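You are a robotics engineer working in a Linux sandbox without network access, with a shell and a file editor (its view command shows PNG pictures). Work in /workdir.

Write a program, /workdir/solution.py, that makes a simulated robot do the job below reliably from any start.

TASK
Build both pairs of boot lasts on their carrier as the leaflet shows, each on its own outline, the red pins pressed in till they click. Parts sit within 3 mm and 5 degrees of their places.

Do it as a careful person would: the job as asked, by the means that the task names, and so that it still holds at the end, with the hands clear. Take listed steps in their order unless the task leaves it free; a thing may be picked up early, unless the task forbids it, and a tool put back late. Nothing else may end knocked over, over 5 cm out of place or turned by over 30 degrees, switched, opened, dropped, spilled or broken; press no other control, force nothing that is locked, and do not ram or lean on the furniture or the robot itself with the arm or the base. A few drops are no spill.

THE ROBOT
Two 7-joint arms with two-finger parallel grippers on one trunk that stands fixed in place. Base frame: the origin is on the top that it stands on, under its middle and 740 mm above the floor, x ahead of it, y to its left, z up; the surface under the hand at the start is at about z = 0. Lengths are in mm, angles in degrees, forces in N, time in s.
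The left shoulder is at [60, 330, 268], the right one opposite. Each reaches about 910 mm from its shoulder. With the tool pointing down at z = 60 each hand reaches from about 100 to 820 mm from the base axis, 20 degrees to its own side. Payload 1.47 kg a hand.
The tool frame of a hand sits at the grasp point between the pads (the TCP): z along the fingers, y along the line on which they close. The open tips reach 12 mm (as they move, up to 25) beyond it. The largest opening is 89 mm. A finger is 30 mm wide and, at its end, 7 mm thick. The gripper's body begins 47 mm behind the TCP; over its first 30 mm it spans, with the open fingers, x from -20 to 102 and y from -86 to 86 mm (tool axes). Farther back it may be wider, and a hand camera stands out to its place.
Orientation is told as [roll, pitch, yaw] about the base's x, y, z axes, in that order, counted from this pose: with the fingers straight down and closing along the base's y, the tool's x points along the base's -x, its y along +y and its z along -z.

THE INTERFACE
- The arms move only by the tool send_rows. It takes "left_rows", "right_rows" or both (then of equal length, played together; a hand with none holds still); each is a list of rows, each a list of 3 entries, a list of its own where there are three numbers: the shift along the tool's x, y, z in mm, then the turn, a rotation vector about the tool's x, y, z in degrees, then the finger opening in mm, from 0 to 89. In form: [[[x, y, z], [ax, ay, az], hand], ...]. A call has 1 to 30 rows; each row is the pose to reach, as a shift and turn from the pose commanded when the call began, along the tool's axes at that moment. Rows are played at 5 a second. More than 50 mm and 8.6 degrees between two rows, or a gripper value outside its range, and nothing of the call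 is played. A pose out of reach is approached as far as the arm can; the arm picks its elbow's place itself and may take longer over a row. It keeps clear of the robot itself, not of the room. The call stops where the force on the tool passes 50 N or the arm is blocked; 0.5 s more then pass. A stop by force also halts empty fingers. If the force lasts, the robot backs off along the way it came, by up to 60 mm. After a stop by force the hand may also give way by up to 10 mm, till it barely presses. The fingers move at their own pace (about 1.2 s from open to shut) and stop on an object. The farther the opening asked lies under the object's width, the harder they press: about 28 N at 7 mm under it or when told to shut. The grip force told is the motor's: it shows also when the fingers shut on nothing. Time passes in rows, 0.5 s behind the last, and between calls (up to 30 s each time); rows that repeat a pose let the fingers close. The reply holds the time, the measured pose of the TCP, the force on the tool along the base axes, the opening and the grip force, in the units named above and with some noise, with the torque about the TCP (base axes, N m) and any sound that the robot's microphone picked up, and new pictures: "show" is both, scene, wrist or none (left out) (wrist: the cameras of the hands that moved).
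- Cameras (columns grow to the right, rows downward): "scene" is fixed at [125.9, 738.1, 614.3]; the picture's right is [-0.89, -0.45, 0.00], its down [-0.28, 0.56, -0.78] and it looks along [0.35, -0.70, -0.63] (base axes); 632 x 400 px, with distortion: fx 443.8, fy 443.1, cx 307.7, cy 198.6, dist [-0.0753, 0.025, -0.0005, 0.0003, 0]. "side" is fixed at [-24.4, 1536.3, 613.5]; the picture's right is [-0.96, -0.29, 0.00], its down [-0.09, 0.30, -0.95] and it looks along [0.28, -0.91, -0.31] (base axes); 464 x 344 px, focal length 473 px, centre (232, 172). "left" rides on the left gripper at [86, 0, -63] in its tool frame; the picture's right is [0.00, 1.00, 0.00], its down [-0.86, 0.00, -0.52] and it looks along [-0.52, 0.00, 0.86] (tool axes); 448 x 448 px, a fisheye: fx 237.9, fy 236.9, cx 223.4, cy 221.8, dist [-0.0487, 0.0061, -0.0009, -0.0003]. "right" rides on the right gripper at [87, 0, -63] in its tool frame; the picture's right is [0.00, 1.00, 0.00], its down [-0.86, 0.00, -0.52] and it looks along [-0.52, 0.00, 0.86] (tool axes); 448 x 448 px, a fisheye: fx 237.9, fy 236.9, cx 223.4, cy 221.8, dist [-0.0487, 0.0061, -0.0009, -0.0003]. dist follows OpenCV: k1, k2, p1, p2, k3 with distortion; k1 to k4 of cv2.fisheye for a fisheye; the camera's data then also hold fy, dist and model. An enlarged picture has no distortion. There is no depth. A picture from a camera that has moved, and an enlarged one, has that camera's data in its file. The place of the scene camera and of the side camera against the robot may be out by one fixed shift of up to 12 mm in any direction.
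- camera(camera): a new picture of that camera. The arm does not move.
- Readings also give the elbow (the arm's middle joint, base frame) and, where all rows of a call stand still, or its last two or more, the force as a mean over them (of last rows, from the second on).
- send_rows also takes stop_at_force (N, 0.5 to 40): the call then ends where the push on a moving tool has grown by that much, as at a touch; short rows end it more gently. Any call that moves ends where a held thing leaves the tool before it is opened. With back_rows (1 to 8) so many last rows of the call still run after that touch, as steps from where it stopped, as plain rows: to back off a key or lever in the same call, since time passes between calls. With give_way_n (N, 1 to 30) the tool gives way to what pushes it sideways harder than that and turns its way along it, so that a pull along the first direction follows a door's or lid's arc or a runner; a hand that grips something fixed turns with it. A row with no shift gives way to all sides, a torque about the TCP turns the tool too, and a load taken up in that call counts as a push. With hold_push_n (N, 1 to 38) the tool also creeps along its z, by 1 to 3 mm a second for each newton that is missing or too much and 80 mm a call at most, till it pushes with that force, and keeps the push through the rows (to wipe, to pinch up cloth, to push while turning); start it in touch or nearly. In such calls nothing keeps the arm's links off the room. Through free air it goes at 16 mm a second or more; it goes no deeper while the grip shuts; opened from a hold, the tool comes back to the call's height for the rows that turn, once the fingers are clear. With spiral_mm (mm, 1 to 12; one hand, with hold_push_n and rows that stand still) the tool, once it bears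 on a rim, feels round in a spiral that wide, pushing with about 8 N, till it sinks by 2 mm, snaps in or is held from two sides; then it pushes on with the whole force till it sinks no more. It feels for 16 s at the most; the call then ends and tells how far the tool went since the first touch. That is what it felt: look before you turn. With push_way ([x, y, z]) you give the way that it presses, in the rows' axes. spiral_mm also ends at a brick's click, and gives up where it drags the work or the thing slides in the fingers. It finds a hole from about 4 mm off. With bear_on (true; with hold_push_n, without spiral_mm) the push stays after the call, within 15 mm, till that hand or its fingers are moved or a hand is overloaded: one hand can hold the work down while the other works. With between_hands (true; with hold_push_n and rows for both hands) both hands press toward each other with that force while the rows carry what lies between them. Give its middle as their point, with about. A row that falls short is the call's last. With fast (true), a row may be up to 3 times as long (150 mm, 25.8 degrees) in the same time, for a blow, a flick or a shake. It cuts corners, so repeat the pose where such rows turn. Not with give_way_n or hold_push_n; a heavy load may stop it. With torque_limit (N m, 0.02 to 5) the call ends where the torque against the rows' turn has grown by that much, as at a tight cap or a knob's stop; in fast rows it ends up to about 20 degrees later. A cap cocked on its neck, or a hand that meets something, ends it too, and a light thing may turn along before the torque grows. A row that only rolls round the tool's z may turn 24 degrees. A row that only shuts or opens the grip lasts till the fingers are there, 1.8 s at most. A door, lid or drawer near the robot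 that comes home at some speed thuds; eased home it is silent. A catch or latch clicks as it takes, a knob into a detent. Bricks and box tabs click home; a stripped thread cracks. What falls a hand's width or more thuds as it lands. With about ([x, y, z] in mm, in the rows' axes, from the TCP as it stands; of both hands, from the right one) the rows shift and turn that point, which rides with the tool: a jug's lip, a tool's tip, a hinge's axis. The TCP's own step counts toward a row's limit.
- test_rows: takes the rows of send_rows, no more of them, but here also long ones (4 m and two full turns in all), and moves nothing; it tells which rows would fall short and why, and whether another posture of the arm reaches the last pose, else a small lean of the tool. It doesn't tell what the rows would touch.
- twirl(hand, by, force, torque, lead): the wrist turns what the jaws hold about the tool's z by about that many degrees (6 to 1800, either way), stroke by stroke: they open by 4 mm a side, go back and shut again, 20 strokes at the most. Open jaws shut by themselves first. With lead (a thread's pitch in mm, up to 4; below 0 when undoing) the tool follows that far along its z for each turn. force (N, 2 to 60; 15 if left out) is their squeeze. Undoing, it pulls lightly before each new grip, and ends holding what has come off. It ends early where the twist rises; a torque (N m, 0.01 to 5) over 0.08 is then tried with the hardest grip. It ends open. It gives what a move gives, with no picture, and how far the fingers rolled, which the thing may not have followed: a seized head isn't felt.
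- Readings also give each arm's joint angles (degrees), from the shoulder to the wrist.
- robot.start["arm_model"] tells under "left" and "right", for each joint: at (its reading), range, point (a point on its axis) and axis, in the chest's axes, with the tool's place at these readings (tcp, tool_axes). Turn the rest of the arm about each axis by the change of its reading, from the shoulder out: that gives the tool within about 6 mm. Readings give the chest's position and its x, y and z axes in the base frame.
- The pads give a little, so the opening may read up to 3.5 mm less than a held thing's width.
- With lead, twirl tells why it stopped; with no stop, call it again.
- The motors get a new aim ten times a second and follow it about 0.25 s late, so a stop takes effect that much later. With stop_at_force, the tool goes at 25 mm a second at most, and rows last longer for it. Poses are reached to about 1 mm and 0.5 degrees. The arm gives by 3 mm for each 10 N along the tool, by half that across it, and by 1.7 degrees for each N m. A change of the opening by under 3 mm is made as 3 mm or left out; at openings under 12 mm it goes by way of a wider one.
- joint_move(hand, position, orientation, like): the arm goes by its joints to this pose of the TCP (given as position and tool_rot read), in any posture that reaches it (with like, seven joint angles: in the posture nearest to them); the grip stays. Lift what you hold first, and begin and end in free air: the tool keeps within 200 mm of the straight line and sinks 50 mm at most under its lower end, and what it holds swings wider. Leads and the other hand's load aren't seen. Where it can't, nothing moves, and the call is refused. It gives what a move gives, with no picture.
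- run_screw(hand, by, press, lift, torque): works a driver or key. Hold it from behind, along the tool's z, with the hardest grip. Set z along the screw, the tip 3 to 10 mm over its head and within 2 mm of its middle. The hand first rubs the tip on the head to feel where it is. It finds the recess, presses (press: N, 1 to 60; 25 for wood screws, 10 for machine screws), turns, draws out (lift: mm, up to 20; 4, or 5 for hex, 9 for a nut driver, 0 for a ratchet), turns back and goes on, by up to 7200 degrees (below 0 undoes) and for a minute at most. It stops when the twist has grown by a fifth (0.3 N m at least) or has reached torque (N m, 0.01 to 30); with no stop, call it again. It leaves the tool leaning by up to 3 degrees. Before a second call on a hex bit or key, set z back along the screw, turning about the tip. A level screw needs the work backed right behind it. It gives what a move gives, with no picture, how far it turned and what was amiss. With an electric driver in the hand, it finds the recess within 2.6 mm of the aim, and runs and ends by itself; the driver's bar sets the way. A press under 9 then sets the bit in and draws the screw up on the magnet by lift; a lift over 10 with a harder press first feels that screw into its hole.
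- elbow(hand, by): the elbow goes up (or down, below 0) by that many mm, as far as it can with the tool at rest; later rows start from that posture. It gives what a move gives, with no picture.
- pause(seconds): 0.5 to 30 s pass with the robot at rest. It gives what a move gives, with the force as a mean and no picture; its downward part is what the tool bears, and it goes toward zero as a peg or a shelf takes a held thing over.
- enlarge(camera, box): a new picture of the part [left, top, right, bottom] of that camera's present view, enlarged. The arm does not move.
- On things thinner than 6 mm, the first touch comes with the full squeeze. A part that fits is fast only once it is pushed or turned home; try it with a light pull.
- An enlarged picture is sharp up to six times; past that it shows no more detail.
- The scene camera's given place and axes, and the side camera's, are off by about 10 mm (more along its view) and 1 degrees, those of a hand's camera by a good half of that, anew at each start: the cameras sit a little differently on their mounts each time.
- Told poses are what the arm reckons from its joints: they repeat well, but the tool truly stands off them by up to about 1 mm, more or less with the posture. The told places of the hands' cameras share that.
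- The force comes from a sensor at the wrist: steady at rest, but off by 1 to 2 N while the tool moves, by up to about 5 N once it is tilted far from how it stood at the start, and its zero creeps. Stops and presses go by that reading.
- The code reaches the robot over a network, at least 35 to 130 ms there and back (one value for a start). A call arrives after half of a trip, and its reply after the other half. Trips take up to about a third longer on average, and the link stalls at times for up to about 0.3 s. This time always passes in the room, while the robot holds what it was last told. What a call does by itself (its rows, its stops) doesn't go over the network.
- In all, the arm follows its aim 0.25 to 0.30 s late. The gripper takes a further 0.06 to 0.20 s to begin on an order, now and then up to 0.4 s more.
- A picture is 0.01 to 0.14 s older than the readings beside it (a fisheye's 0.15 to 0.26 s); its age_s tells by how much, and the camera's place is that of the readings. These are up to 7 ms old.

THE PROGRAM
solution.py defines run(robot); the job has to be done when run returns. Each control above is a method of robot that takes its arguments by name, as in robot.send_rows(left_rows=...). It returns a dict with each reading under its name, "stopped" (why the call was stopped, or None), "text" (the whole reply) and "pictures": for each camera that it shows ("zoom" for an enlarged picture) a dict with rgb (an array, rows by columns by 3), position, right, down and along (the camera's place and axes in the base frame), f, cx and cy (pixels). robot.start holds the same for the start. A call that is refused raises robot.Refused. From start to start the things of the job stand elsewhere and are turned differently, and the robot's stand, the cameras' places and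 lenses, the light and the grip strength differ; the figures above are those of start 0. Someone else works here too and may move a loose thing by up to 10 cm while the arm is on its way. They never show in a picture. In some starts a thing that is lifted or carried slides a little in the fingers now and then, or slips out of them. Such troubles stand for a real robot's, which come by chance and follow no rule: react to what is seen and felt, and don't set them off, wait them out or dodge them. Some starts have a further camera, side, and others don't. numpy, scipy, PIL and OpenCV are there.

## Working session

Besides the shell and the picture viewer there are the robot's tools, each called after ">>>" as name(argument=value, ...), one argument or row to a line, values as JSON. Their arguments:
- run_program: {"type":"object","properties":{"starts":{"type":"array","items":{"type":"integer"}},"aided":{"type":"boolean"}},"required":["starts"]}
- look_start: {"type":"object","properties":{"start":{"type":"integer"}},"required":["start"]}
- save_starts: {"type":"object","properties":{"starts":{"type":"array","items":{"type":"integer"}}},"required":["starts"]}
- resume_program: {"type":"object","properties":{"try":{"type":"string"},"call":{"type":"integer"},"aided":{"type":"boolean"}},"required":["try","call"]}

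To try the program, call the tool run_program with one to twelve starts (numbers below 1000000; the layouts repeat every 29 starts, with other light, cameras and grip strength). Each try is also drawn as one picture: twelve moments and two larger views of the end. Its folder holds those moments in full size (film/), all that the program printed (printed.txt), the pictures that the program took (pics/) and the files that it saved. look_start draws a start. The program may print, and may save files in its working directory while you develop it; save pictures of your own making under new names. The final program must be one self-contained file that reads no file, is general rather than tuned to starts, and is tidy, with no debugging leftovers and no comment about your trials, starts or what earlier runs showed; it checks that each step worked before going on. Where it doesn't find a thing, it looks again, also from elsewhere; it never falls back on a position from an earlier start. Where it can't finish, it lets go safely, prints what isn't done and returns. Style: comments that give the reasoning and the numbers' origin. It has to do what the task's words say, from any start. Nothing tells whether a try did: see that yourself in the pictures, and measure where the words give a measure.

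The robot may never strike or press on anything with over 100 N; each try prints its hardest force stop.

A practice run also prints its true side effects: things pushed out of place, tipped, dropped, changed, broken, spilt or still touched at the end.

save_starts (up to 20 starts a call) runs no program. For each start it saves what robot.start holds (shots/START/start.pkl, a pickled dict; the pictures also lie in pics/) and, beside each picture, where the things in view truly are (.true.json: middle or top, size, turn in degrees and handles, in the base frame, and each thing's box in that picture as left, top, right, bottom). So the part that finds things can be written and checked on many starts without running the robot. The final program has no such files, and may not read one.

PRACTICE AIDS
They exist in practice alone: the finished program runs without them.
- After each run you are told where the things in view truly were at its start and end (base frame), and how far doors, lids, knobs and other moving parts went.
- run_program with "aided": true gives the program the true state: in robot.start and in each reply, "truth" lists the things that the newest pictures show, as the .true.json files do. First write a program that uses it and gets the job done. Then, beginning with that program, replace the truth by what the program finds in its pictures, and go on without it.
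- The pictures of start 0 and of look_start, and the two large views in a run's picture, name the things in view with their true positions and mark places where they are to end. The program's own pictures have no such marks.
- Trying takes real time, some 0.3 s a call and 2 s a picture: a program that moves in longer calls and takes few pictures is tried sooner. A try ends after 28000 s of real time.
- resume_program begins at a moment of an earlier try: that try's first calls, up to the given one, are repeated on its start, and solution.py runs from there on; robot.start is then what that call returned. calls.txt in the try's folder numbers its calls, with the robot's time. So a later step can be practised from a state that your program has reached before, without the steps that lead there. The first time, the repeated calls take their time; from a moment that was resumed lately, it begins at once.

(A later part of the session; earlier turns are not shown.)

```bash
cd /workdir && cat src/b_vision.py src/c_arm.py
```

```text
# ---------------------------------------------------------------- pictures

# Hue, its spread (OpenCV's 0..180) and least saturation, with the colour cast taken out.
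HUES = {"yellow": (25, 8, 85), "blue": (108, 10, 80), "red": (0, 7, 85), "green": (68, 20, 35)}


class View:
    """A hand camera's picture, with the poses of camera and tool when it was taken."""

    def __init__(self, picture, tool, mount, opening, balance=1):
        self.rgb = np.ascontiguousarray(picture["rgb"] * balance, np.uint8)
        self.tool, self.frame, self.opening = tool, tool @ mount, opening
        self.eye = self.frame[:3, 3]
        self.focal = np.array([picture["f"], picture.get("fy", picture["f"])])
        self.middle = np.array([picture["cx"], picture["cy"]]) - 0.5    # to pixel indices
        self.fisheye = np.array(picture["dist"]) if picture.get("model") == "fisheye" else None
        self.size = np.array(self.rgb.shape[1::-1])
        self.hsv = cv2.cvtColor(cv2.GaussianBlur(self.rgb, (0, 0), 0.8), cv2.COLOR_RGB2HSV)
        self.blurs, self.masks = {}, {}

    def project(self, points):
        local = (np.asarray(points) - self.eye) @ self.frame[:3, :3]
        if self.fisheye is None:
            return self.middle + self.focal * local[..., :2] / np.maximum(local[..., 2:], 1)
        angle = np.arctan2(norm(local[..., :2], axis=-1), local[..., 2])
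        bent = angle * np.polyval(np.r_[self.fisheye[::-1], 1], np.minimum(angle, 1.4) ** 2)
        return self.middle + self.focal * unit(local[..., :2]) * bent[..., None]

    def on_level(self, pixel, z):
        """The point at height z that shows at this pixel (far off if the ray does not fall)."""
        flat = (np.asarray(pixel, float) - self.middle) / self.focal
        if self.fisheye is not None:
            flat = cv2.fisheye.undistortPoints(flat[None, None], np.eye(3), self.fisheye)[0, 0]
        ray = self.frame[:3, :3] @ np.r_[flat, 1]
        return self.eye + ray * (z - self.eye[2]) / min(ray[2], -1e-3)

    def scale(self, point):
        """Pixels per mm at that point."""
        return self.focal[0] / max((point - self.eye) @ self.frame[:3, 2], 1)

    def contains(self, pixels):
        return ((pixels > 2) & (pixels < self.size - 3)).all(-1)

    def mask(self, colour):
        if colour not in self.masks:
            middle, spread, least = HUES[colour]
            hue, saturation, value = np.moveaxis(self.hsv.astype(int), -1, 0)
            self.masks[colour] = ((abs((hue - middle + 90) % 180 - 90) <= spread)
                                  & (saturation > least) & (value > 30)
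                                  & (saturation * value > 60 * least)).astype(np.uint8)
        return self.masks[colour]

    def blurred(self, sigma):
        sigma = round(sigma * 2) / 2 + 0.2
        if sigma not in self.blurs:
            self.blurs[sigma] = cv2.GaussianBlur(self.rgb.astype(np.float32), (0, 0), sigma)
        return self.blurs[sigma]

    def shows(self, points, others, margin=0.5):
        """Which points are in the picture and hidden neither by the hand nor by other things."""
        clear = self.contains(self.project(points))
        to_tool = inv(self.tool)
        eye = moved(to_tool, self.eye)
        rays = moved(to_tool, points) - eye + 1e-9
        for low, high in hand_boxes(self.opening)[:-1]:
            a, b = (low - 0.7 - eye) / rays, (high + 0.7 - eye) / rays
            enter, leave = np.minimum(a, b).max(1), np.maximum(a, b).min(1)
            clear &= ~((enter < leave) & (enter < 1) & (leave > 0))
        for other in others:
            clear[clear] = ~other.hides(points[clear], self.eye, margin)
        return clear

    def patch(self, points, convex=True):
        """Mask of the area that these points span."""
        ring = np.clip(self.project(points), -5000, 5000).round().astype(np.int32)
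        return cv2.fillPoly(np.zeros(self.rgb.shape[:2], np.uint8),
                            [cv2.convexHull(ring) if convex else ring], 1)

    def nearest_edges(self, pixels, normals, reach, colour):
        """Offset along each normal to the likeliest edge within reach, and a weight for it."""
        step = max(0.5, reach / 8)
        offsets = np.arange(-reach - 2 * step, reach + 2.1 * step, step)
        line = pixels[:, None] + offsets[:, None] * normals[:, None]
        aside = 2 * step * normals[:, None, ::-1] * (-1, 1)
        image = self.blurred(step)
        profile = sum(sample(image, line + k * aside) for k in (-1, 0, 1)) / 3
        slope = norm(profile[:, 2:] - profile[:, :-2], axis=2)
        before, here, after = slope[:, :-2], slope[:, 1:-1], slope[:, 2:]
        offsets = offsets[2:-2]
        merit = np.sqrt(here) * ((here >= before) & (here > after) & (here > 2.5))
        if colour:      # a part's edge has the part's colour on at least one side
            mask = self.mask(colour)
            merit *= (sample(mask, line[:, 2:-2] + (2 + step) * normals[:, None])
                      | sample(mask, line[:, 2:-2] - (2 + step) * normals[:, None]))
        merit *= np.exp(-(offsets / reach) ** 2)
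        best = np.arange(len(pixels)), merit.argmax(1)
        a, b, c = before[best], here[best], after[best]
        found = merit[best] > 0
        offset = offsets[best[1]] + step / 2 * (a - c) / np.minimum(a - 2 * b + c, -1e-6)
        return np.where(found, offset, 0), found * np.clip((b - 2) / 6, 0, 1)


def sample(image, pixels):
    return cv2.remap(image, np.clip(pixels, -9, 9999).astype(np.float32), None, cv2.INTER_LINEAR)


def visible_edges(view, shape, frame, others):
    points, ways = shape.contour(moved(inv(frame), view.eye))
    # The print right beside a part is easily mistaken for that part's own edge.
    clear = view.shows(moved(frame, points), others, 2.5 if shape.kind == "carrier" else 0.5)
    points, ways = points[clear], ways[clear]
    # One point in 4 pixels, or edges that are seen end-on would outweigh the others.
    _, spaced = np.unique(view.project(moved(frame, points)) // 4 @ (1, 1000), return_index=True)
    return points[spaced], ways[spaced]


def fit(view, shape, guess, spread, search, others=()):
    """Draws the shape's edges onto the picture's, from `search` mm off (Gauss-Newton).

    spread: how far the guess may be out, along and about the base axes.
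    Returns the pose and the share of the edges in view that were then found in place.
    """
    frame = guess
    scale = view.scale(moved(frame, shape.centre))
    if shape.kind == "carrier":
        scale = view.scale(view.on_level(view.size / 2, CARRIER_Z))
    colour = None if shape.kind == "pin" else shape.colour
    stiffness = 1 / np.array(spread, float) ** 2
    finest = max(2.5, 0.6 * scale)
    reaches = np.r_[np.geomspace(max(search * scale, finest), finest, 9), finest, finest]
    for count, reach in enumerate(reaches):
        if count % 4 == 0:
            points, ways = visible_edges(view, shape, frame, others)
            if len(points) < 25:
                return guess, 0.0
        world, centre = moved(frame, points), moved(frame, shape.centre)
        pixels = view.project(world)
        normals = unit(view.project(moved(frame, points + 0.01 * ways)) - pixels)[:, ::-1] * (1, -1)
        offset, strength = view.nearest_edges(pixels, normals, reach, colour)
        slide = np.column_stack([((view.project(world + 0.01 * axis) - pixels) * normals).sum(1)
                                 for axis in np.eye(3)]) / 0.01
        jacobian = np.c_[slide, np.radians(np.cross(world - centre, slide))]
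        # Neighbouring points err together, so all of them count as some 50 readings.
        weight = strength / (1 + (3 * offset / reach) ** 2) * 50 / len(points) / (reach / 5) ** 2
        astray = np.r_[centre - moved(guess, shape.centre), turn_of(frame @ inv(guess))]
        step = np.linalg.solve(jacobian.T @ (jacobian * weight[:, None]) + np.diag(stiffness),
                               jacobian.T @ (offset * weight) - stiffness * astray)
        frame = pose(step[:3]) @ turned_about(centre, step[3:]) @ frame
    return frame, float(np.mean((strength > 0.15) & (abs(offset) < 0.55 * finest)))


def find_carrier(view, shape):
    """Rough pose of the carrier, by matching its print to a plan of the table, or None."""
    cell, half = 4, 50
    x, y = np.meshgrid(np.arange(-100, 900, cell), np.arange(-800, 800, cell))
    pixels = view.project(np.dstack([x, y, np.full(x.shape, CARRIER_Z)]))
    plan = sample(np.dstack([view.mask("yellow"), view.mask("blue"),
                             view.hsv[..., 1] > 60]).astype(np.float32), pixels)
    best, best_score = None, 0.45
    for yaw in range(0, 360, 4):
        turn = pose(turn=(0, 0, yaw))
        layers = {name: np.zeros((2 * half + 1,) * 2, np.float32)
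                  for name in ("yellow", "blue", "plate")}
        for name, ring in shape.outlines + [("plate", shape.border)]:
            corners = (moved(turn, ring)[:, :2] / cell + half).round().astype(np.int32)
            cv2.fillPoly(layers[name], [corners], 1)
        printed = layers["yellow"] + layers["blue"]
        template = np.dstack([layers["yellow"], layers["blue"], (printed - layers["plate"]) / 2])
        _, score, _, (column, row) = cv2.minMaxLoc(cv2.matchTemplate(plan, template, cv2.TM_CCORR))
        if score / printed.sum() > best_score:
            best_score = score / printed.sum()
            best = pose((x[0, column + half], y[row + half, 0], CARRIER_Z)) @ turn
    return best


def calibrated(mount, sightings, shape):
    """The camera's true mount and the carrier's pose, from (tool pose, carrier in camera) pairs."""
    first = sightings[0][0] @ mount @ sightings[0][1]
    level = pose((*first[:2, 3], CARRIER_Z), (0, 0, heading(first)))
    marks = shape.edge_points[::12]

    def unpack(v):
        return mount @ pose(v[:3], v[3:6]), level @ pose(v[6:9], v[9:])

    def misfit(v):
        camera, carrier = unpack(v)
        rays = [unit(moved(inv(tool @ camera) @ carrier, marks)) - unit(moved(seen, marks))
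                for tool, seen in sightings]
        # Rays count in units of 3 mrad; the carrier lies flat on the table.
        return np.r_[np.ravel(rays) / 0.003, v / (8, 8, 8, 1, 1, 1, 50, 50, 0.5, 0.2, 0.2, 10)]

    result = least_squares(misfit, np.zeros(12))
    return *unpack(result.x), np.sqrt(np.mean(result.fun[:-12] ** 2))


# Which way is up, in a part's frame, in each pose in which it can rest on a flat top (the
# stable faces of its convex hull).
RESTS = {
    "heel piece": [(0, 0, 1), (0.09, 0.99, -0.08), (0.09, -0.99, -0.08), (-1, 0, 0), (1, 0, 0),
                   (0, 0, -1)],
    "forepart": [(0, 0, 1), (0, 0.95, -0.3), (0, -0.95, -0.3), (-0.2, 0, -0.98), (0.17, 0, -0.99)],
    "instep block": [(0, 0, 1), (-0.66, 0, -0.75), (0.07, 0.97, -0.2), (0.07, -0.97, -0.2),
                     (1, 0, 0), (0.85, 0.5, 0), (0.85, -0.5, 0)],
    "pin": [(0, 0, 1), (0.99, 0, 0.13), (0, 0, -1)]}
ALL_WAYS = [up for up in np.mgrid[-2:3, -2:3, -2:3].reshape(3, -1).T if abs(up).max() == 2]
GOOD_FIT = 0.65     # a right pose finds some 0.9 of its edges, a wrong one under 0.5


def righted(up):
    """The least turn that makes this direction point upward."""
    axis = unit(np.cross(up, (0, 0, 1)) + (1e-6, 0, 0))
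    return pose(turn=axis * np.degrees(np.arccos(unit(np.array(up, float))[2])))


def evidence(view, colour, things):
    """Map of the picture: 1 for colour that no known thing explains, 0 where one does, else -1."""
    explained = np.zeros(view.rgb.shape[:2], np.uint8)
    for thing in things:
        if thing.shape.kind == "carrier":
            peg = np.mgrid[-10:11:20, -4:5:8, 0:17:16].reshape(3, -1).T + (PEG_X, 0, 0)
            areas = [area for seat, (hue, ring) in zip(thing.shape.seats, thing.shape.outlines)
                     for area in (ring, moved(seat, peg)) if hue == colour]
        else:
            areas = [thing.shape.painted] * (thing.shape.colour == colour)
        for area in areas:
            grown = area + 3 * unit(area - area.mean(0))
            explained |= view.patch(moved(thing.frame, grown))
    explained = cv2.dilate(explained, np.ones((3, 3)))
    return np.where(view.mask(colour), 1.0 - explained, -1.0).astype(np.float32)


def patches(view, colour, things):
    """Places of the unexplained patches of that colour that could be parts, by their size."""
    least, most = (50, 700) if colour == "red" else (250, 16000)        # mm2
    _, _, stats, middles = cv2.connectedComponentsWithStats(
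        (evidence(view, colour, things) > 0).astype(np.uint8))
    spots = [view.on_level(middle, 35) for middle in middles[1:]]
    return [spot for spot, area in zip(spots, stats[1:, cv2.CC_STAT_AREA])
            if least < area * (norm(spot - view.eye) / view.focal[0]) ** 2 < most]


def coloured(view, thing, others):
    """The share of the thing that shows its colour, or None if it is mostly out of sight."""
    points = moved(thing.frame, thing.shape.painted)
    points += 0.25 * (points.mean(0) - points)
    clear = view.shows(points, others)
    if clear.mean() < 0.3:
        return None
    return float(sample(view.mask(thing.shape.colour), view.project(points[clear])[None]).mean())


def recognise(view, spot, shapes, things, askew):
    """The part, of these shapes, that best explains the coloured patch at the spot, or None.

    Outlines of its possible poses are matched to the patch, and the best are fitted to the
    edges. With askew it may lean on or lie on top of other things.
    """
    small = shapes[0].kind == "pin"
    shrink = max(view.scale(spot) * (0.7 if small else 1.5), 1)
    score_map = cv2.resize(evidence(view, shapes[0].colour, things), None, fx=1 / shrink,
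                           fy=1 / shrink, interpolation=cv2.INTER_AREA)
    pixel = view.project(spot)

    def matches(shape, up, floor):
        rest = righted(up) @ pose(-shape.painted.mean(0))
        height = floor - moved(rest, shape.corners)[:, 2].min()
        place = view.on_level(pixel, height)
        for yaw in range(0, 360, 360 if small and up[0] == 0 else 15):
            frame = pose(place, (0, 0, yaw)) @ rest
            ring = view.project(moved(frame, shape.painted)) / shrink
            corner = ring.min(0)
            stencil = cv2.fillConvexPoly(
                np.zeros(np.ceil(ring.max(0) - corner + 1).astype(int)[::-1], np.float32),
                cv2.convexHull((ring - corner).round().astype(np.int32)), 1)
            _, score, _, found = cv2.minMaxLoc(cv2.filter2D(
                score_map, -1, stencil, anchor=(0, 0), borderType=cv2.BORDER_CONSTANT))
            shift = view.on_level(pixel + (found - corner) * shrink, height) - place
            yield score, shape, pose(shift) @ frame

    def best(guesses, count):
        guesses = sorted(guesses, key=lambda guess: -guess[0])
        return [guess for guess in guesses[:count] if guess[0] > 0.75 * guesses[0][0]]

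    guesses = []
    for shape in shapes:
        ups = [up for up in ALL_WAYS if not small or up[1] == 0 <= up[0]]
        for up in ups if askew else RESTS[shape.kind]:
            for floor in (8, 45) if askew else (TRAY_Z,):
                guesses += best(matches(shape, up, floor), 24 if small else 4)
    found, found_share = None, GOOD_FIT
    spread = (15, 15, 15, 12, 12, 15) if askew else (8, 8, 5, 5, 5, 15)
    for _, shape, frame in best(guesses, 90 if askew else 26):
        frame, share = fit(view, shape, frame, spread, 3 if small else 6, things)
        if 0.35 < share < 0.85:     # perhaps half way there
            frame, share = fit(view, shape, frame, spread, 3 if small else 6, things)
        if share > found_share:
            found, found_share = Thing(shape, frame), share
    return found


# ---------------------------------------------------------------- arms

OPEN = 89
NEAREST, FARTHEST = 220, 700    # the upright tool's range from the shoulder, by the arm's links


class Setback(Exception):
    """A step has not worked, but may do so after another look."""


class Slipped(Setback):
    """The part has left the fingers."""


class Link:
    """The robot, with its latest readings."""

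    def __init__(self, robot):
        self.robot, self.readings, self.snaps = robot, dict(robot.start), 0

    def call(self, control, **arguments):
        try:
            reply = getattr(self.robot, control)(**arguments)
        except self.robot.Refused as refusal:
            raise Setback(f"the robot refused: {refusal}") from None
        self.readings.update(reply)
        self.snaps += any(sound in str(reply.get("heard")) for sound in ("snap", "click"))
        return reply


class Arm:
    def __init__(self, link, side):
        self.link, self.side, self.sign = link, side, 1 if side == "left" else -1
        self.shoulder = np.array([60, 330 * self.sign])
        self.opening = OPEN
        self.lens = link.call("camera", camera=side)["pictures"][side]
        axes = np.column_stack([self.lens[name] for name in ("right", "down", "along")])
        self.mount = inv(self.tool) @ pose(self.lens["position"], turn_of(axes))
        # The gripper's grey body fills the foot of the picture and tells the colour cast.
        grey = np.median(self.lens["rgb"][-53:-13, 150:300], axis=(0, 1)) + 1
        self.balance = grey.min() / grey

    def read(self, name):
        return np.array(self.link.readings[f"{self.side}_{name}"], float)

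    @property
    def tool(self):
        turn = Rotation.from_euler("xyz", self.read("tool_rot"), degrees=True)
        return pose(self.read("position"), turn.as_rotvec(degrees=True)) @ pose(turn=(0, 180, 0))

    @property
    def width(self):
        return float(self.read("grip_width"))

    def reach(self, point):
        return norm(point[:2] - self.shoulder)

    def bearing(self, point):
        x, y = point[:2] - self.shoulder
        return np.degrees(np.arctan2(y, x))

    def strain(self, tool):
        """The cost of a pose for this arm, by its wrist, which lies 247 behind the TCP."""
        wrist = moved(tool, (0, 0, -247))
        reach = self.reach(wrist)
        if reach > FARTHEST or self.reach(tool[:3, 3]) < 150:
            return np.inf
        return ((reach - 430) / 230) ** 4 + (self.bearing(wrist) / 100) ** 2

    def glance(self):
        picture = self.link.call("camera", camera=self.side)["pictures"][self.side]
        return View(picture, self.tool, self.mount, self.width, self.balance)

    def zoom(self, points, margin):
        """An enlarged picture of these points, with a margin in mm."""
        local = moved(inv(self.tool @ self.mount), points)
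        depth = np.maximum(local[:, 2:], 30)
        low, high = ((local[:, :2] - margin) / depth).min(0), ((local[:, :2] + margin) / depth).max(0)
        wanted = np.clip(np.r_[low, high], (-2, -2, -1.8, -1.8), (1.8, 1.8, 2, 2))
        lens = self.lens
        matrix = np.array([[lens["f"], 0, lens["cx"]], [0, lens["fy"], lens["cy"]], [0, 0, 1]])

        def misfit(box):    # the enlargement spans the box's four corners, undistorted
            corners = box[[0, 1, 2, 1, 0, 3, 2, 3]].reshape(4, 1, 2)
            flat = cv2.fisheye.undistortPoints(corners, matrix, np.array(lens["dist"]))[:, 0]
            return np.r_[flat.min(0), flat.max(0)] - wanted

        last = lens["rgb"].shape[0] - 1
        box = least_squares(misfit, last / 2 + 0.8 * lens["f"] * np.arctan(wanted)).x
        middle = np.clip((box[:2] + box[2:]) / 2, 20, last - 20)
        half = np.maximum((box[2:] - box[:2]) / 2, 20)
        box = np.clip(np.r_[middle - half, middle + half], 0, last).round().astype(int)
        reply = self.link.call("enlarge", camera=self.side, box=box.tolist())
        return View(reply["pictures"]["zoom"], self.tool, self.mount, self.width, self.balance)

    def play(self, frames, **options):
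        """Sends these tool poses as rows. Returns whether they were played without a stop."""
        while frames:
            steps = [inv(self.tool) @ frame for frame in frames[:30]]
            # A rotation vector flips at half a turn, so a call ends short of that.
            count = next((n for n, step in enumerate(steps) if norm(turn_of(step)) > 170), 30)
            rows = [[step[:3, 3].tolist(), turn_of(step).tolist(), float(self.opening)]
                    for step in steps[:count]]
            stopped = self.link.call("send_rows", **{self.side + "_rows": rows}, **options)["stopped"]
            if stopped and "left the tool" in stopped:
                raise Slipped("the part slipped out of the fingers")
            if stopped or (frames[count:] and not close(self.tool, frames[count - 1], 8, 1.5)):
                return False
            frames = frames[count:]
        return True

    def way(self, start, end, step, spin=None):
        """Rows from one pose to another, eased at both ends and bent round the arm's own foot."""
        if spin is None:
            spin = wrapped(heading(end) - heading(start))
        lean = turn_of(inv(start) @ pose(turn=(0, 0, -spin)) @ end)
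        line = segment(start[:3, 3], end[:3, 3] + 1e-6, 100)
        out = line[:, :2] - self.shoulder
        reach = norm(out, axis=1)
        least = np.linspace(min(reach[0], NEAREST + 20), min(reach[-1], NEAREST + 20), 101)
        line[:, :2] = self.shoulder + unit(out) * np.maximum(reach, least)[:, None]
        line = evenly(line, 100)
        rows = max(100 * norm(line[1] - line[0]) / step, (abs(spin) + norm(lean)) / 7)
        count = int(np.ceil(rows)) + (2 if rows > 1 else 0)
        pace = np.minimum(np.minimum(np.arange(count), np.arange(count)[::-1]) + 1, 3)
        frames = []
        for share in np.cumsum(pace) / pace.sum():
            frame = pose(turn=(0, 0, spin * share)) @ start @ pose(turn=lean * share)
            frame[:3, 3] = [np.interp(100 * share, range(101), column) for column in line.T]
            frames.append(frame)
        return frames

    def move(self, target, step=30, **options):
        return self.play(self.way(self.tool, target, step) + [target], **options)

    def travel(self, target, height):
        """Up to that height of the TCP, across and down, turning the way that the wrist can."""
        for attempt in range(3):
            start = self.tool
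            spin = wrapped(heading(target) - heading(start))
            spin += self.sign * (wrapped(self.wrist_at(target)) - self.wrist_at(target))
            up, over = (at_height(frame, max(frame[2, 3], height)) for frame in (start, target))
            frames = self.way(up, over, 36, spin)
            if up[2, 3] > start[2, 3]:
                frames = self.way(start, up, 30) + frames
            if over[2, 3] > target[2, 3]:
                frames += self.way(over, target, 30)
            self.play(frames + [target])
            if close(self.tool, target, 4, 2):
                return
            if self.link.readings["stopped"]:
                break
            if attempt == 1:
                self.straighten(at_height(target, max(target[2, 3], height + 60)))
        raise Setback(f"the {self.side} hand cannot get there")

    def wrist_at(self, target):
        """What the last joint would come to, turning the short way; it ends at 175 degrees."""
        spin = wrapped(heading(target) - heading(self.tool))
        swing = wrapped(self.bearing(target[:3, 3]) - self.bearing(self.tool[:3, 3]))
        return self.read("joint angles")[6] + self.sign * (spin - swing)

    def straighten(self, target):
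        """Goes there by the joints, with the elbow upright; the tool may sink by 50 on the way."""
        if self.tool[2, 3] < target[2, 3] - 5:
            self.move(at_height(self.tool, target[2, 3]))
        joints = self.read("joint angles")
        joints[::2] = -self.sign * self.bearing(target[:3, 3]), 0, 0, wrapped(self.wrist_at(target))
        turn = Rotation.from_matrix((target @ pose(turn=(0, 180, 0)))[:3, :3])
        self.link.call("joint_move", hand=self.side, position=target[:3, 3].tolist(),
                       orientation=turn.as_euler("xyz", degrees=True).tolist(), like=joints.tolist())

    def set_fingers(self, opening):
        """Opens or shuts, and waits: the fingers start 0.2 to 0.6 s late and do 15 mm a row."""
        self.opening = min(opening, OPEN)
        self.play([self.tool] * 4)


def upright(point, bearing):
    """The tool pointing down, with its camera on the side that has this bearing."""
    return pose(point, (0, 0, bearing)) @ pose(turn=(180, 0, 0))
```

```bash
cd /workdir && cat src/d_plan.py dev/debug.py
```

```text
# ---------------------------------------------------------------- planning grips

# Where the pads may close on a part, best first: along which of its axes, and about which point.
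PINCHES = {
    "heel piece": [("y", (-20, 0, 32)), ("x", (-28, 0, 32)), ("x", (-28, 0, 44)),
                   ("z", (-20, 0, 37))],
    "forepart": [("y", (34, 0, 24)), ("y", (48, 0, 16)), ("z", (24, 12, 15)), ("z", (24, -12, 15)),
                 ("y", (48, 0, 8)), ("y", (22, 0, 8))],
    "instep block": [("y", (23, 0, 50)), ("y", (20, 0, 40)), ("y", (16, 0, 35)), ("x", (17, 0, 40)),
                     ("z", (6, 0, 51))],
    "pin": [("y", (0, 0, 39.5))]}
# Where that point may lie on the pads (tool x, z), best first. A pin's head is taken with a
# corner of the pads, which then clear the instep block or, for a fallen pin, the floor.
PAD_SPOTS = [(0, 6), (0, 13), (-7, 14), (7, 14)]
PIN_PAD_SPOTS = [(-8, 20.5), (8, 20.5), (-11, 21.5), (11, 21.5), (0, 20.5)]
# Slants (which way is up) from which a part that is let go on the table settles on its sole.
# Its weight then lies at least 10 degrees inside the edge on which it stands.
SLANTS = {
    "heel piece": [(0, 0.12, 0.99), (0, -0.12, 0.99), (-0.3, 0, 0.95), (0.25, 0, 0.97)],
    "forepart": [(0, 0.6, 0.8), (0, -0.6, 0.8), (0.7, 0, 0.7), (0.88, 0, 0.47), (-0.88, 0, 0.47)],
    "instep block": [(0, 0.42, 0.91), (0, -0.42, 0.91), (-0.7, 0, 0.7), (0.42, 0, 0.91)],
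    "pin": []}
STEEPEST = 62       # beyond this lean the hand's body comes down to the table
SECOND_GRIP = 6     # the cost of setting a part down and taking it anew; a lean of 35 costs 1
Grasp = namedtuple("Grasp", "hold width cost")      # hold: the part's pose in the tool frame


def grasps_on(shape):
    """Every way of closing the fingers on the part in which only the pads touch it."""
    closing = {"x": (0, 0, 90), "y": (0, 0, 0), "z": (90, 0, 0)}
    spots = PIN_PAD_SPOTS if shape.kind == "pin" else PAD_SPOTS
    grasps = []
    for rank, (axis, point) in enumerate(PINCHES[shape.kind]):
        for flip, roll, spot in np.ndindex(2, 48, len(spots)):
            tool = (pose(point, closing[axis]) @ pose(turn=(180 * flip, 0, 0))
                    @ pose(turn=(0, 7.5 * roll, 0)) @ pose((-spots[spot][0], 0, -spots[spot][1])))
            x, y, z = moved(inv(tool), shape.cloud).T
            between = y[(abs(x) < 15) & (z > -14) & (z < 23)]
            tool, width = tool @ pose((0, (between.min() + between.max()) / 2, 0)), np.ptp(between)
            if not hand_meets(tool, width + 5, shape.cloud, 1.5):
                # The camera sees more edges from the toe's side than from the round heel's.
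                grasps.append(Grasp(inv(tool), width, 0.4 * rank + 0.3 * spot + (1 - tool[0, 0]) / 2))
    return grasps


def alike(shape, frame):
    """The poses that come to the same as this one: a pin may be turned about its axis."""
    if shape.kind != "pin":
        return [frame]
    if tilt(frame) > 10:    # the pads are to close level
        frame = frame @ pose(turn=(0, 0, np.degrees(np.arctan2(frame[2, 1], frame[2, 0]))))
    return [frame @ pose(turn=(0, 0, turn)) for turn in range(0, 360, 30)]


def lowest(shape, frame):
    return (shape.corners @ frame[2, :3]).min() + frame[2, 3]


def above_floor(tool, width, floor):
    """Whether the pads clear the floor, and the rest of the hand also a tray's rim."""
    for opening in (width, min(width + 18, OPEN)):
        heights = moved(tool, hand_corners(opening))[:, 2] - floor
        if heights[:80].min() < 0.5 or heights[80:].min() < 14:
            return False
    return True


def lean_cost(tool):
    return (lean(tool) / 35) ** 2 if lean(tool) < STEEPEST else np.inf


def layings(shape, hold, width):
    """(Cost, tool pose) of the ways to set the held part down on the table, at the origin."""
    ways = []
    for up in RESTS[shape.kind] + SLANTS[shape.kind]:
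        if shape.kind == "pin" and up[2] == 1 or hold[2, :3] @ up > -0.4:
            continue
        frame = righted(up) @ pose(-shape.centre)
        tool = raised(frame, -lowest(shape, frame)) @ inv(hold)
        if up in SLANTS[shape.kind]:
            still_to_do = SECOND_GRIP + 3 * (1.1 - up[2])
        else:       # one more grip from upright, two from a side, three from upside down
            still_to_do = SECOND_GRIP * (1 if up[2] == 1 else 4 if up[2] > -0.5 else 7)
        if above_floor(tool, width, 2):
            ways.append((still_to_do + lean_cost(tool), tool))
    return sorted(ways, key=lambda way: way[0])


def cheapest(options, surcharge):
    """The best of the (cost, ...) options; the slow surcharge is reckoned only while it matters."""
    best = (np.inf,)
    for cost, *option in sorted(options, key=lambda option: option[0]):
        if cost >= best[0]:
            break
        cost += surcharge(*option)
        if cost < best[0]:
            best = (cost, *option)
    return best


class Bench:
    """What is known of the table: where the things are and where there is room."""
    CELL = 10
    GRID = np.moveaxis(np.mgrid[-200:1000:CELL, -1000:1000:CELL, 0:1], 0, -1)[:, :, 0].astype(float)

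    def __init__(self):
        self.carrier = Thing(Carrier(), None)
        self.loose, self.holders, self.built = [], [], {}       # built: by (kind, seat)
        self.held = None
        self.bare = np.zeros(self.GRID.shape[:2], bool)         # where green table was seen
        self.flat = self.bare.copy()                            # that, the trays and the carrier
        self.heights = np.zeros(self.bare.shape)
        self.letdowns = []                                      # tool poses that have not worked

    def things(self, but=None):
        return [thing for thing in (self.carrier, *self.loose, *self.holders, *self.built.values(),
                                    self.held) if thing not in (None, but)]

    def map_room(self, view):
        """What is neither table, tray nor carrier may rise as steeply as the leaflet does."""
        points = self.GRID.reshape(-1, 3)
        self.bare |= ((sample(view.mask("green"), view.project(self.GRID)) > 0)
                      & view.shows(points, []).reshape(self.bare.shape))
        self.flat |= self.bare | self.on_carrier(self.GRID, 20)
        for thing in self.loose:
            self.flat |= norm(self.GRID - thing.centre, axis=2) < 80
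        self.heights = 1.4 * self.CELL * distance_transform_edt(~self.flat)

    def on_carrier(self, points, margin):
        local = moved(inv(self.carrier.frame), points)[..., :2]
        return (abs(local) < self.carrier.shape.border[2, :2] + margin).all(-1)

    def move_carrier(self, frame):
        shift = frame @ inv(self.carrier.frame)
        for thing in (self.carrier, *self.built.values()):
            thing.frame = shift @ thing.frame

    def free_spots(self, radius):
        """(Cost, point) of the places on the bare table with that much room."""
        room = self.CELL * distance_transform_edt(self.bare & ~self.on_carrier(self.GRID, 5))
        for thing in self.loose + self.holders:
            room = np.minimum(room, norm((self.GRID - thing.centre)[..., :2], axis=2)
                              - thing.shape.radius)
        room, points = room[::3, ::3], self.GRID[::3, ::3]
        fits = room >= min(radius, room.max())
        return list(zip(np.maximum(90 - room[fits], 0) / 30, points[fits]))

    def hindrance(self, tool, openings, but, margin=1.2):
        """The cost of the hand's coming down to this pose: infinite if it meets a known thing."""
        points = np.vstack([thing.cloud for thing in self.things(but)])
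        points = points[norm(points - tool[:3, 3], axis=1) < 260]
        if any(hand_meets(backed_off(tool, by), opening, points, margin)
               for by in (0, 12, 25, 45) for opening in openings):
            return np.inf
        corners = moved(tool, hand_corners(openings[-1]))
        cells = ((corners - self.GRID[0, 0])[:, :2] / self.CELL).round().astype(int)
        ground = self.heights[tuple(np.clip(cells, 0, np.array(self.bare.shape) - 1).T)]
        return (max((np.minimum(ground, 260) - corners[:, 2]).max(), 0) / 10
                + 2 * sum(close(tool, other, 15, 20) for other in self.letdowns))


def backed_off(tool, by):
    """The pose that much higher, reached as nearly straight up as the pads' plane allows."""
    way = np.array([0, 0, 1]) - tool[2, 1] * tool[:3, 1]
    return pose(by * way / way[2]) @ tool




# ======== dev only
import time as _time, traceback as _tb
np.set_printoptions(precision=1,suppress=True,linewidth=200)
_L=dict(f=None,n=0,t=0,pic=0,inrec=False)
def _fmt(a):
    if isinstance(a,np.ndarray) and a.shape==(4,4): return f"{a[:3,3]}r{Rotation.from_matrix(a[:3,:3]).as_euler('xyz',degrees=True)}"
    if isinstance(a,float): return f"{a:.2f}"
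    return str(a)
def log(*a): _L['f'].write(f"{_L['n']:3d} {_L['t']:6.1f} "+' '.join(map(_fmt,a))+'\n'); _L['f'].flush()
_call=Link.call
def _c(self,control,**kw):
    r=_call(self,control,**kw); _L['n']+=1; _L['t']=self.readings['time_s']
    if r.get('stopped'): log('   STOP',r['stopped'][:90])
    if control=='send_rows':
        h='left' if 'left_rows' in kw else 'right'
        if len(kw[h+'_rows'])>12 and 'stop_at_force' not in kw: log('   J',h,r[h+'_joint angles'],r[h+'_position'],r[h+'_tool_rot'])
    for line in r['text'].split('\n'):
        if control not in('enlarge','camera') and not line.startswith(('left_','right_','chest','time_s','stopped in','left joints allow','right joints allow','every row','stops so far')): log('   TEXT',line[:400])
    if 0:
      for line in r['text'].split('\n'):
        if any(w in line.lower() for w in('sound','click','thud','heard','crack')): log('   SOUND',line[:200],[k for k in r if 'sound' in k])
    return r
Link.call=_c
def _save(view,shape,frame,others,tag):
    im=view.rgb.copy()
    if shape is not None:
        p,w=visible_edges(view,shape,frame,others)
        for u in view.project(moved(frame,p)): cv2.circle(im,tuple((u*16).round().astype(int).tolist()),12,(255,0,255),-1,cv2.LINE_AA,4)
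    _L['pic']+=1; cv2.imwrite(f"o{_L['n']:03d}_{_L['pic']}_{tag}.jpg",im[:,:,::-1],[1,80])
_fit=fit
def fit(view,shape,guess,spread,search,others=()):
    f,s=_fit(view,shape,guess,spread,search,others)
    view.nf=getattr(view,'nf',0)+1
    if not _L['inrec'] and (view.nf==1 or s>view.top+.05):
        view.top=s
        log('   fit',shape.name,f"{s:.2f}",inv(guess)@f); _save(view,shape,f,others,f"{shape.kind[:4]}_{s:.2f}")
    return f,s
_rec=recognise
def recognise(view,spot,shapes,things,askew):
    _L['inrec']=True
    try: t=_rec(view,spot,shapes,things,askew)
    finally: _L['inrec']=False
    _save(view,t and t.shape,t and t.frame,things,'rec')
    if _L['t']>100 and not askew: _dump(view,things,spot=spot,shapes=[s.name for s in shapes])
    return t
def _dump(view,things,**kw):
    import pickle
    d={k:v for k,v in view.__dict__.items() if k not in('rgb','hsv','blurs','masks')}
    pickle.dump(dict(view=d,png=cv2.imencode('.png',view.rgb)[1],things=[(getattr(t.shape,'name','holder'),t.frame) for t in things],**kw),open(f"v{_L['n']:03d}.pkl",'wb'))
_run=run
def run(robot):
    _L.update(f=open('log.txt','w'),n=0,t=0,pic=0); t=_time.time()
    try: _run(robot)
    except Exception: log(_tb.format_exc()); print('EXC',_tb.format_exc().split('\n')[-2])
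    print('real',round(_time.time()-t),'calls',_L['n'],'sim',_L['t'])
```

```bash
cd /workdir && sed -n 1,330p src/e_job.py
```

```text
# ---------------------------------------------------------------- the job

ORDER = ("heel piece", "forepart", "instep block", "pin")       # the leaflet's steps
# How far above home a part meets its peg, slot or hole.
ENTRY = {"heel piece": PEG_TOP, "forepart": 73.5, "instep block": 43.5, "pin": PIN_SHAFT}
CATCH = 7           # a pin rests this far above home till it is pressed
# A dovetail has its play (2 mm) on the side away from the heel, so it is aimed off by this.
SLACK = {"heel piece": 0, "forepart": 0.7, "instep block": 0.7, "pin": 0}
# Where the fingertips press; the 30 mm wide fingers must keep off the rising part behind.
PRESS_AT = {"heel piece": (-22, 0, 74), "forepart": (22, 0, DECK_Z), "instep block": (18, 0, 73),
            "pin": (9, 0, PIN_LENGTH)}
FEELERS = ((0, 0), (-1.2, 0), (1.2, 0), (0, 1.3), (0, -1.3))    # offsets to try, ahead and aside
CLEAR_Z = 102       # a heel piece on the carrier stands 87 high
TOUCH = 6           # N; the force reading wanders by 1 to 2 while the tool moves
TRIES = 12          # grips for one seat, counting those that only turn the part over


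def log(*a): pass


class Job:
    def __init__(self, robot):
        self.link, self.bench = Link(robot), Bench()
        self.arms = [Arm(self.link, "left"), Arm(self.link, "right")]
        self.arm = None         # the one at work; the other is parked
        self.hold = None        # the held part's pose in the tool frame
        self.grip = 0           # the opening at which it was gripped
        self.parts, shapes = {}, {}
        for kind in ORDER:
            for seat, (colour, foot) in enumerate(Carrier.FEET):
                shape = Pin() if kind == "pin" else Piece(kind, colour, foot * (kind == "forepart"))
                self.parts[kind, seat] = shapes.setdefault(shape.name, shape)
        self.grasps = {shape: grasps_on(shape) for shape in shapes.values()}
        self.last_seen = {}     # for each shape, where a part of it went missing

    def missing(self):
        return (Counter(self.parts.values())
                - Counter(thing.shape for thing in self.bench.things()))

    def lose(self, part):
        self.last_seen[part.shape] = part.centre * (1, 1, 0)
        if part in self.bench.loose:
            self.bench.loose.remove(part)
        if part is self.bench.held:
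            self.bench.held = None

    # ------------------------------------------------------------ getting about

    def clear_height(self, tool):
        """The TCP's height at which the hand, so turned, and what it holds clear everything."""
        low = moved(tool, hand_corners(40))[:, 2].min()
        if self.bench.held:
            low = min(low, lowest(self.bench.held.shape, tool @ self.hold))
        return CLEAR_Z + tool[2, 3] - low

    def above(self, tool):
        return at_height(tool, self.clear_height(tool))

    def travel(self, target):
        arm = self.arm
        height = max(map(self.clear_height, [arm.tool] + arm.way(arm.tool, target, 100)))
        if abs(arm.read("joint angles")[2]) > (60 if self.bench.held else 30):
            # Rows let the elbow wander, in time as far as a joint's end.
            high = at_height(target, max(target[2, 3], height + 55))
            arm.travel(high, height)
            arm.straighten(high)
        arm.travel(target, height)

    def park(self):
        """Out to the arm's own side, where the other arm never comes."""
        self.travel(upright(np.r_[self.arm.shoulder + (250, 190 * self.arm.sign), 260], 0))

    def use(self, arm):
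        if arm is not self.arm:
            self.arm = self.arms[arm is self.arms[0]]
            self.park()
            self.arm = arm

    def viewpoint(self, point, bearing, height):
        """The upright pose at that height whose camera aims at the point, as near as it reaches."""
        tool = upright((0, 0, height), bearing)
        camera = tool @ self.arm.mount
        hit = camera[:3, 3] + camera[:3, 2] * (point[2] - camera[2, 3]) / camera[2, 2]
        place = np.clip((point - hit)[:2], (170, -700), (560, 700))     # off the trunk and the wall
        out = place - self.arm.shoulder
        tool[:2, 3] = self.arm.shoulder + unit(out) * np.clip(norm(out), NEAREST, 740 - height / 2)
        return tool

    # ------------------------------------------------------------ looking

    def refit(self, view, thing, spread, search):
        """Corrects the thing's pose by the picture; returns whether it was found there."""
        frame, share = fit(view, thing.shape, thing.frame, spread, search, self.bench.things(thing))
        if share > GOOD_FIT and thing is self.bench.carrier:
            self.bench.move_carrier(frame)
        elif share > GOOD_FIT:
            thing.frame = frame
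        return share > GOOD_FIT

    def spot_carrier(self):
        """Finds the empty carrier, from where the hand is or else from over the table."""
        carrier = self.bench.carrier
        for side in (None, 100, -100, 350):
            if side is not None:
                self.travel(self.viewpoint(np.array([330, side * self.arm.sign, 0]), 0, 290))
            view = self.arm.glance()
            rough = find_carrier(view, carrier.shape)
            if rough is not None:
                carrier.frame, share = fit(view, carrier.shape, rough, (15, 15, 15, 2, 2, 5), 20)
                if share > GOOD_FIT:
                    return
        raise Setback("the carrier is not to be seen")

    def calibrate(self):
        """Finds how the camera truly sits on the hand, from four views round the carrier."""
        arm, carrier, sightings = self.arm, self.bench.carrier, []
        self.spot_carrier()
        centre = carrier.centre
        for turn, height, aside in ((-130, 210, 60), (-45, 140, -40), (45, 210, -40), (130, 140, 60)):
            self.travel(self.viewpoint(centre + (0, aside * arm.sign, 0),
                                       arm.bearing(centre) + arm.sign * turn, height))
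            view = arm.zoom(centre[None], 0.75 * height)
            for shift in sorted(np.mgrid[-24:25:12, -24:25:12, 0:1].reshape(3, -1).T, key=norm):
                frame, share = fit(view, carrier.shape, pose(shift) @ carrier.frame,
                                   (15, 15, 15, 2, 2, 5), 16)
                if share > 0.8:
                    sightings.append((view.tool, inv(view.frame) @ frame))
                    break
        if len(sightings) == 4:
            mount, frame, misfit = calibrated(arm.mount, sightings, carrier.shape)
            log("cal", arm.side, inv(arm.mount) @ mount, frame, misfit)
            if misfit < 0.8:
                arm.mount, carrier.frame = mount, frame
                return
        raise Setback("the views of the carrier do not agree")

    def follow_carrier(self, view):
        """Finds the carrier again in a wide picture, also if someone has moved it by 10 cm."""
        bench, carrier = self.bench, self.bench.carrier
        was, best, best_share = carrier.frame, carrier.frame, 0.7
        shifts = sorted(np.mgrid[-100:101:25, -100:101:25, -1:2].reshape(3, -1).T * (1, 1, 18),
                        key=norm)
        for x, y, turn in shifts:
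            bench.move_carrier(pose((x, y, 0)) @ was @ pose(turn=(0, 0, turn)))
            others = bench.things(carrier)
            if len(visible_edges(view, carrier.shape, carrier.frame, others)[0]) < 50:
                if x == y == turn == 0:
                    break       # too little of it is in this picture to tell
                continue
            frame, share = fit(view, carrier.shape, carrier.frame, (20, 20, 0.5, 0.1, 0.1, 10),
                               20, others)
            if share > best_share:
                best, best_share = frame, share
            if share > 0.85:
                break
        bench.move_carrier(best)

    def survey(self, point, bearing):
        """Looks down on the table round the point, and brings the list of parts up to date."""
        bench = self.bench
        self.use(min(self.arms, key=lambda arm: arm.reach(point) - 150 * (arm is self.arm)))
        arm, lookout = self.arm, self.viewpoint(point, bearing, 290)
        # A second view from 80 mm aside tells parts from their likenesses up on the leaflet.
        swing = -np.copysign(np.degrees(80 / arm.reach(lookout[:3, 3])), arm.bearing(lookout[:3, 3]))
        self.travel(turned_about(np.r_[arm.shoulder, 0], (0, 0, swing)) @ lookout)
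        witness = arm.glance()
        arm.opening = OPEN
        self.travel(lookout)
        wide = arm.glance()
        self.follow_carrier(wide)
        for part in list(bench.loose):
            share = coloured(wide, part, bench.things(part))
            if share is not None and share < 0.85:
                self.lose(part)
        for colour in ("yellow", "blue", "red"):
            spots = [spot for spot in patches(wide, colour, bench.things())
                     if spot[0] > -30 and abs(spot[1] - point[1]) < 230 and norm(spot - point) < 400]
            spots.sort(key=lambda spot: norm(spot - point))
            views = {}
            for askew, index in np.ndindex(2, min(len(spots), 6)):
                shapes = [shape for shape in self.missing() if shape.colour == colour
                          and (shape in self.last_seen or not askew)]
                if not shapes or askew and (index not in views or norm(spots[index] - point) > 160):
                    continue
                if not askew:
                    views[index] = arm.zoom(spots[index][None], 55 if colour == "red" else 80)
                part = recognise(views[index], spots[index], shapes, bench.things(), askew)
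                log("spot", colour, askew, spots[index], part and (part.shape.name, coloured(witness, part, bench.things())), part and part.frame)
                if part and self.is_real(part, witness):
                    self.enlist(part, views.pop(index))
        bench.map_room(witness)
        bench.map_room(wide)

    def is_real(self, part, witness):
        """Whether the second view bears the part out, and no known thing is in its place."""
        share, core = coloured(witness, part, self.bench.things()), part.cloud[::5]
        return ((share is None or share > 0.7) and lowest(part.shape, part.frame) > -20
                and all(thing.shape.solid(moved(inv(thing.frame), core), -1).mean() < 0.4
                        for thing in self.bench.loose + list(self.bench.built.values())
                        if thing.shape.colour == part.shape.colour))

    def enlist(self, part, view):
        bench = self.bench
        if part.shape.kind == "pin" and tilt(part.frame) < 12 and not bench.on_carrier(part.centre, 0):
            # Only a holder keeps a pin upright, which tells its height better than its size does.
            head = view.on_level(view.project(moved(part.frame, (0, 0, 40))), TRAY_Z + 40)
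            part.frame = pose(head - (0, 0, 40))
            bench.holders = [holder for holder in bench.holders
                             if not close(holder.frame, part.frame, 20, 180)]
            bench.holders.append(Thing(Holder(), part.frame))
        bench.loose.append(part)

    def search(self, shape):
        """Looks for a missing part where it was last seen, then all over the table."""
        def at_hand():
            return any(part.shape is shape for part in self.bench.loose)

        if shape in self.last_seen:
            point = self.last_seen[shape]
            for bearing in (0, 100, -100):
                if shape in self.missing():
                    self.survey(point, bearing)
            del self.last_seen[shape]
        for bearing, x in ((0, 300), (80, 350), (-80, 250)):
            for y in (-550, -300, 0, 300, 550):
                if not at_hand():
                    self.last_seen[shape] = np.array([x, y, 0])
                    self.survey(np.array([x, y, 0]), bearing)
        if not at_hand():
            raise Setback("it is nowhere to be seen")

    def look_at_held(self):
        """Measures how the part lies in the fingers; it may have slid or swung between them."""
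        arm, part = self.arm, self.bench.held
        part.frame = arm.tool @ self.hold
        if arm.width < 3:
            raise Slipped("the part slipped out of the fingers")
        view = arm.zoom(part.cloud, 6)
        best, best_share = fit(view, part.shape, part.frame, (2, 2, 2, 4, 4, 4), 3)
        if best_share < 0.75:
            view = arm.zoom(part.cloud, 20)
            for x, z, swing in np.mgrid[-8:9:8, -6:19:6, -45:46:15].reshape(3, -1).T:
                guess = view.tool @ pose((x, 0, z)) @ turned_about((0, 0, 15), (0, swing, 0))
                frame, share = fit(view, part.shape, guess @ self.hold, (6, 6, 6, 10, 10, 10), 5)
                if share > best_share + 0.03:
                    best, best_share = fit(view, part.shape, frame, (2, 2, 2, 4, 4, 4), 2)
        if best_share < 0.55:   # its top is in the hand's shade, so fewer edges show
            raise Setback("the part is not to be made out in the hand")
        part.frame, self.hold = best, inv(view.tool) @ best
        log("hold", pose(turn=(180, 0, 0)) @ self.hold, arm.width)

    def guide(self, kind, seat):
        """The built part whose slot or hole takes this one."""
        return {"heel piece": None, "pin": ("instep block", seat)}.get(kind, ("heel piece", seat))

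    def home(self, kind, seat):
        """The part's place: on its outline, but following the slot or hole that takes it."""
        bench = self.bench
        frame = bench.carrier.frame @ bench.carrier.shape.seats[seat]
        guide = bench.built.get(self.guide(kind, seat))
        if guide:
            mouth = (HOLE_X, 0, LEDGE_Z) if kind == "pin" else (-4, 0, 70)
            frame = pose(np.r_[moved(guide.frame, mouth)[:2], frame[2, 3] + mouth[2]],
                         (0, 0, heading(guide.frame))) @ pose(np.negative(mouth))
        return frame @ pose((HOLE_X, 0, LEDGE_Z - PIN_SHAFT)) if kind == "pin" else frame

    def peephole(self, over, guide):
        """A pose near this one from which the camera sees the guide past the part in the hand."""
        def merit(tool):
            view = View(arm.lens, tool, arm.mount, arm.width)
            held = Thing(self.bench.held.shape, tool @ self.hold)
            twist = abs(wrapped(arm.wrist_at(tool)) - wrapped(arm.wrist_at(over)))
            return (min(view.shows(guide.cloud[::4], [held], 2).mean(), 0.9) - twist / 2000
                    - norm((tool - over)[:3, 3]) / 1000 - abs(arm.reach(tool[:3, 3]) - 400) / 2000
                    - self.bench.hindrance(tool, [self.grip], self.bench.held) / 10)

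        arm = self.arm
        return max((pose(guide.frame[:3, :3] @ (back, aside, 0) * (1, 1, 0)) @ over
                    for back in (0, -30, -60) for aside in range(-100, 101, 25)), key=merit)

    def look_at_seat(self, kind, seat, tool):
        """Carries the part toward that pose of the tool, and measures the seat from there."""
        bench, guide = self.bench, self.bench.built.get(self.guide(kind, seat))
        on_carrier = inv(bench.carrier.frame) @ tool
        for _ in range(3):
            over = self.above(bench.carrier.frame @ on_carrier)
            self.travel(self.peephole(over, guide) if guide else over)
            self.look_at_held()
            if guide:
                # It stands flat on the carrier, so only its place and turn are in doubt.
                found = self.refit(self.arm.zoom(guide.cloud, 8), guide, (3, 3, 0.5, 0.5, 0.5, 3), 4)
            else:
                outline = moved(bench.carrier.frame, bench.carrier.shape.outlines[seat][1])
                found = self.refit(self.arm.zoom(outline, 25), bench.carrier,
                                   (3, 3, 0.5, 0.1, 0.1, 2), 6)
            if found:
                return
            self.follow_carrier(self.arm.glance())
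        if guide:
            self.lose(bench.built.pop(self.guide(kind, seat)))
        raise Setback("the seat is not as it was")

    # ------------------------------------------------------------ taking and laying down

    def fitting(self, arm, kind, seat, hold, width, margin):
        """(Cost, tool pose at home) of fitting the part as it is held."""
        def surcharge(tool):
            return self.bench.hindrance(tool, [width, width + 8], self.bench.held, margin)

        tools = [frame @ inv(hold) for frame in alike(self.parts[kind, seat], self.home(kind, seat))]
        options = [(lean_cost(tool) + arm.strain(tool), tool) for tool in tools if lean(tool) < 46]
        if kind == "pin":   # a pin may be let go part way in, as it is pressed anyway
            options += [(cost + short / 3, raised(tool, short))
                        for cost, tool in options for short in (8, 16)]
        return (cheapest(options, surcharge) + (tools[0],))[:2]

    def choose_grasp(self, parts, task):
        """(Cost, arm, part, tool pose, grasp) of the best way to take one of these parts."""
        shape, bench, outlooks = parts[0].shape, self.bench, {}

        def surcharge(arm, part, tool, grasp):
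            floor = max(lowest(shape, part.frame), 0) + 2 * (shape.kind != "pin")
            if not above_floor(tool, grasp.width, min(floor, CARRIER_Z + 2)):
                return np.inf
            cost = self.approach(part, tool, grasp)[0]
            key = arm, id(grasp)
            if cost < np.inf and key not in outlooks:
                ways = layings(shape, grasp.hold, grasp.width)
                if task:
                    bench.loose.remove(part)
```

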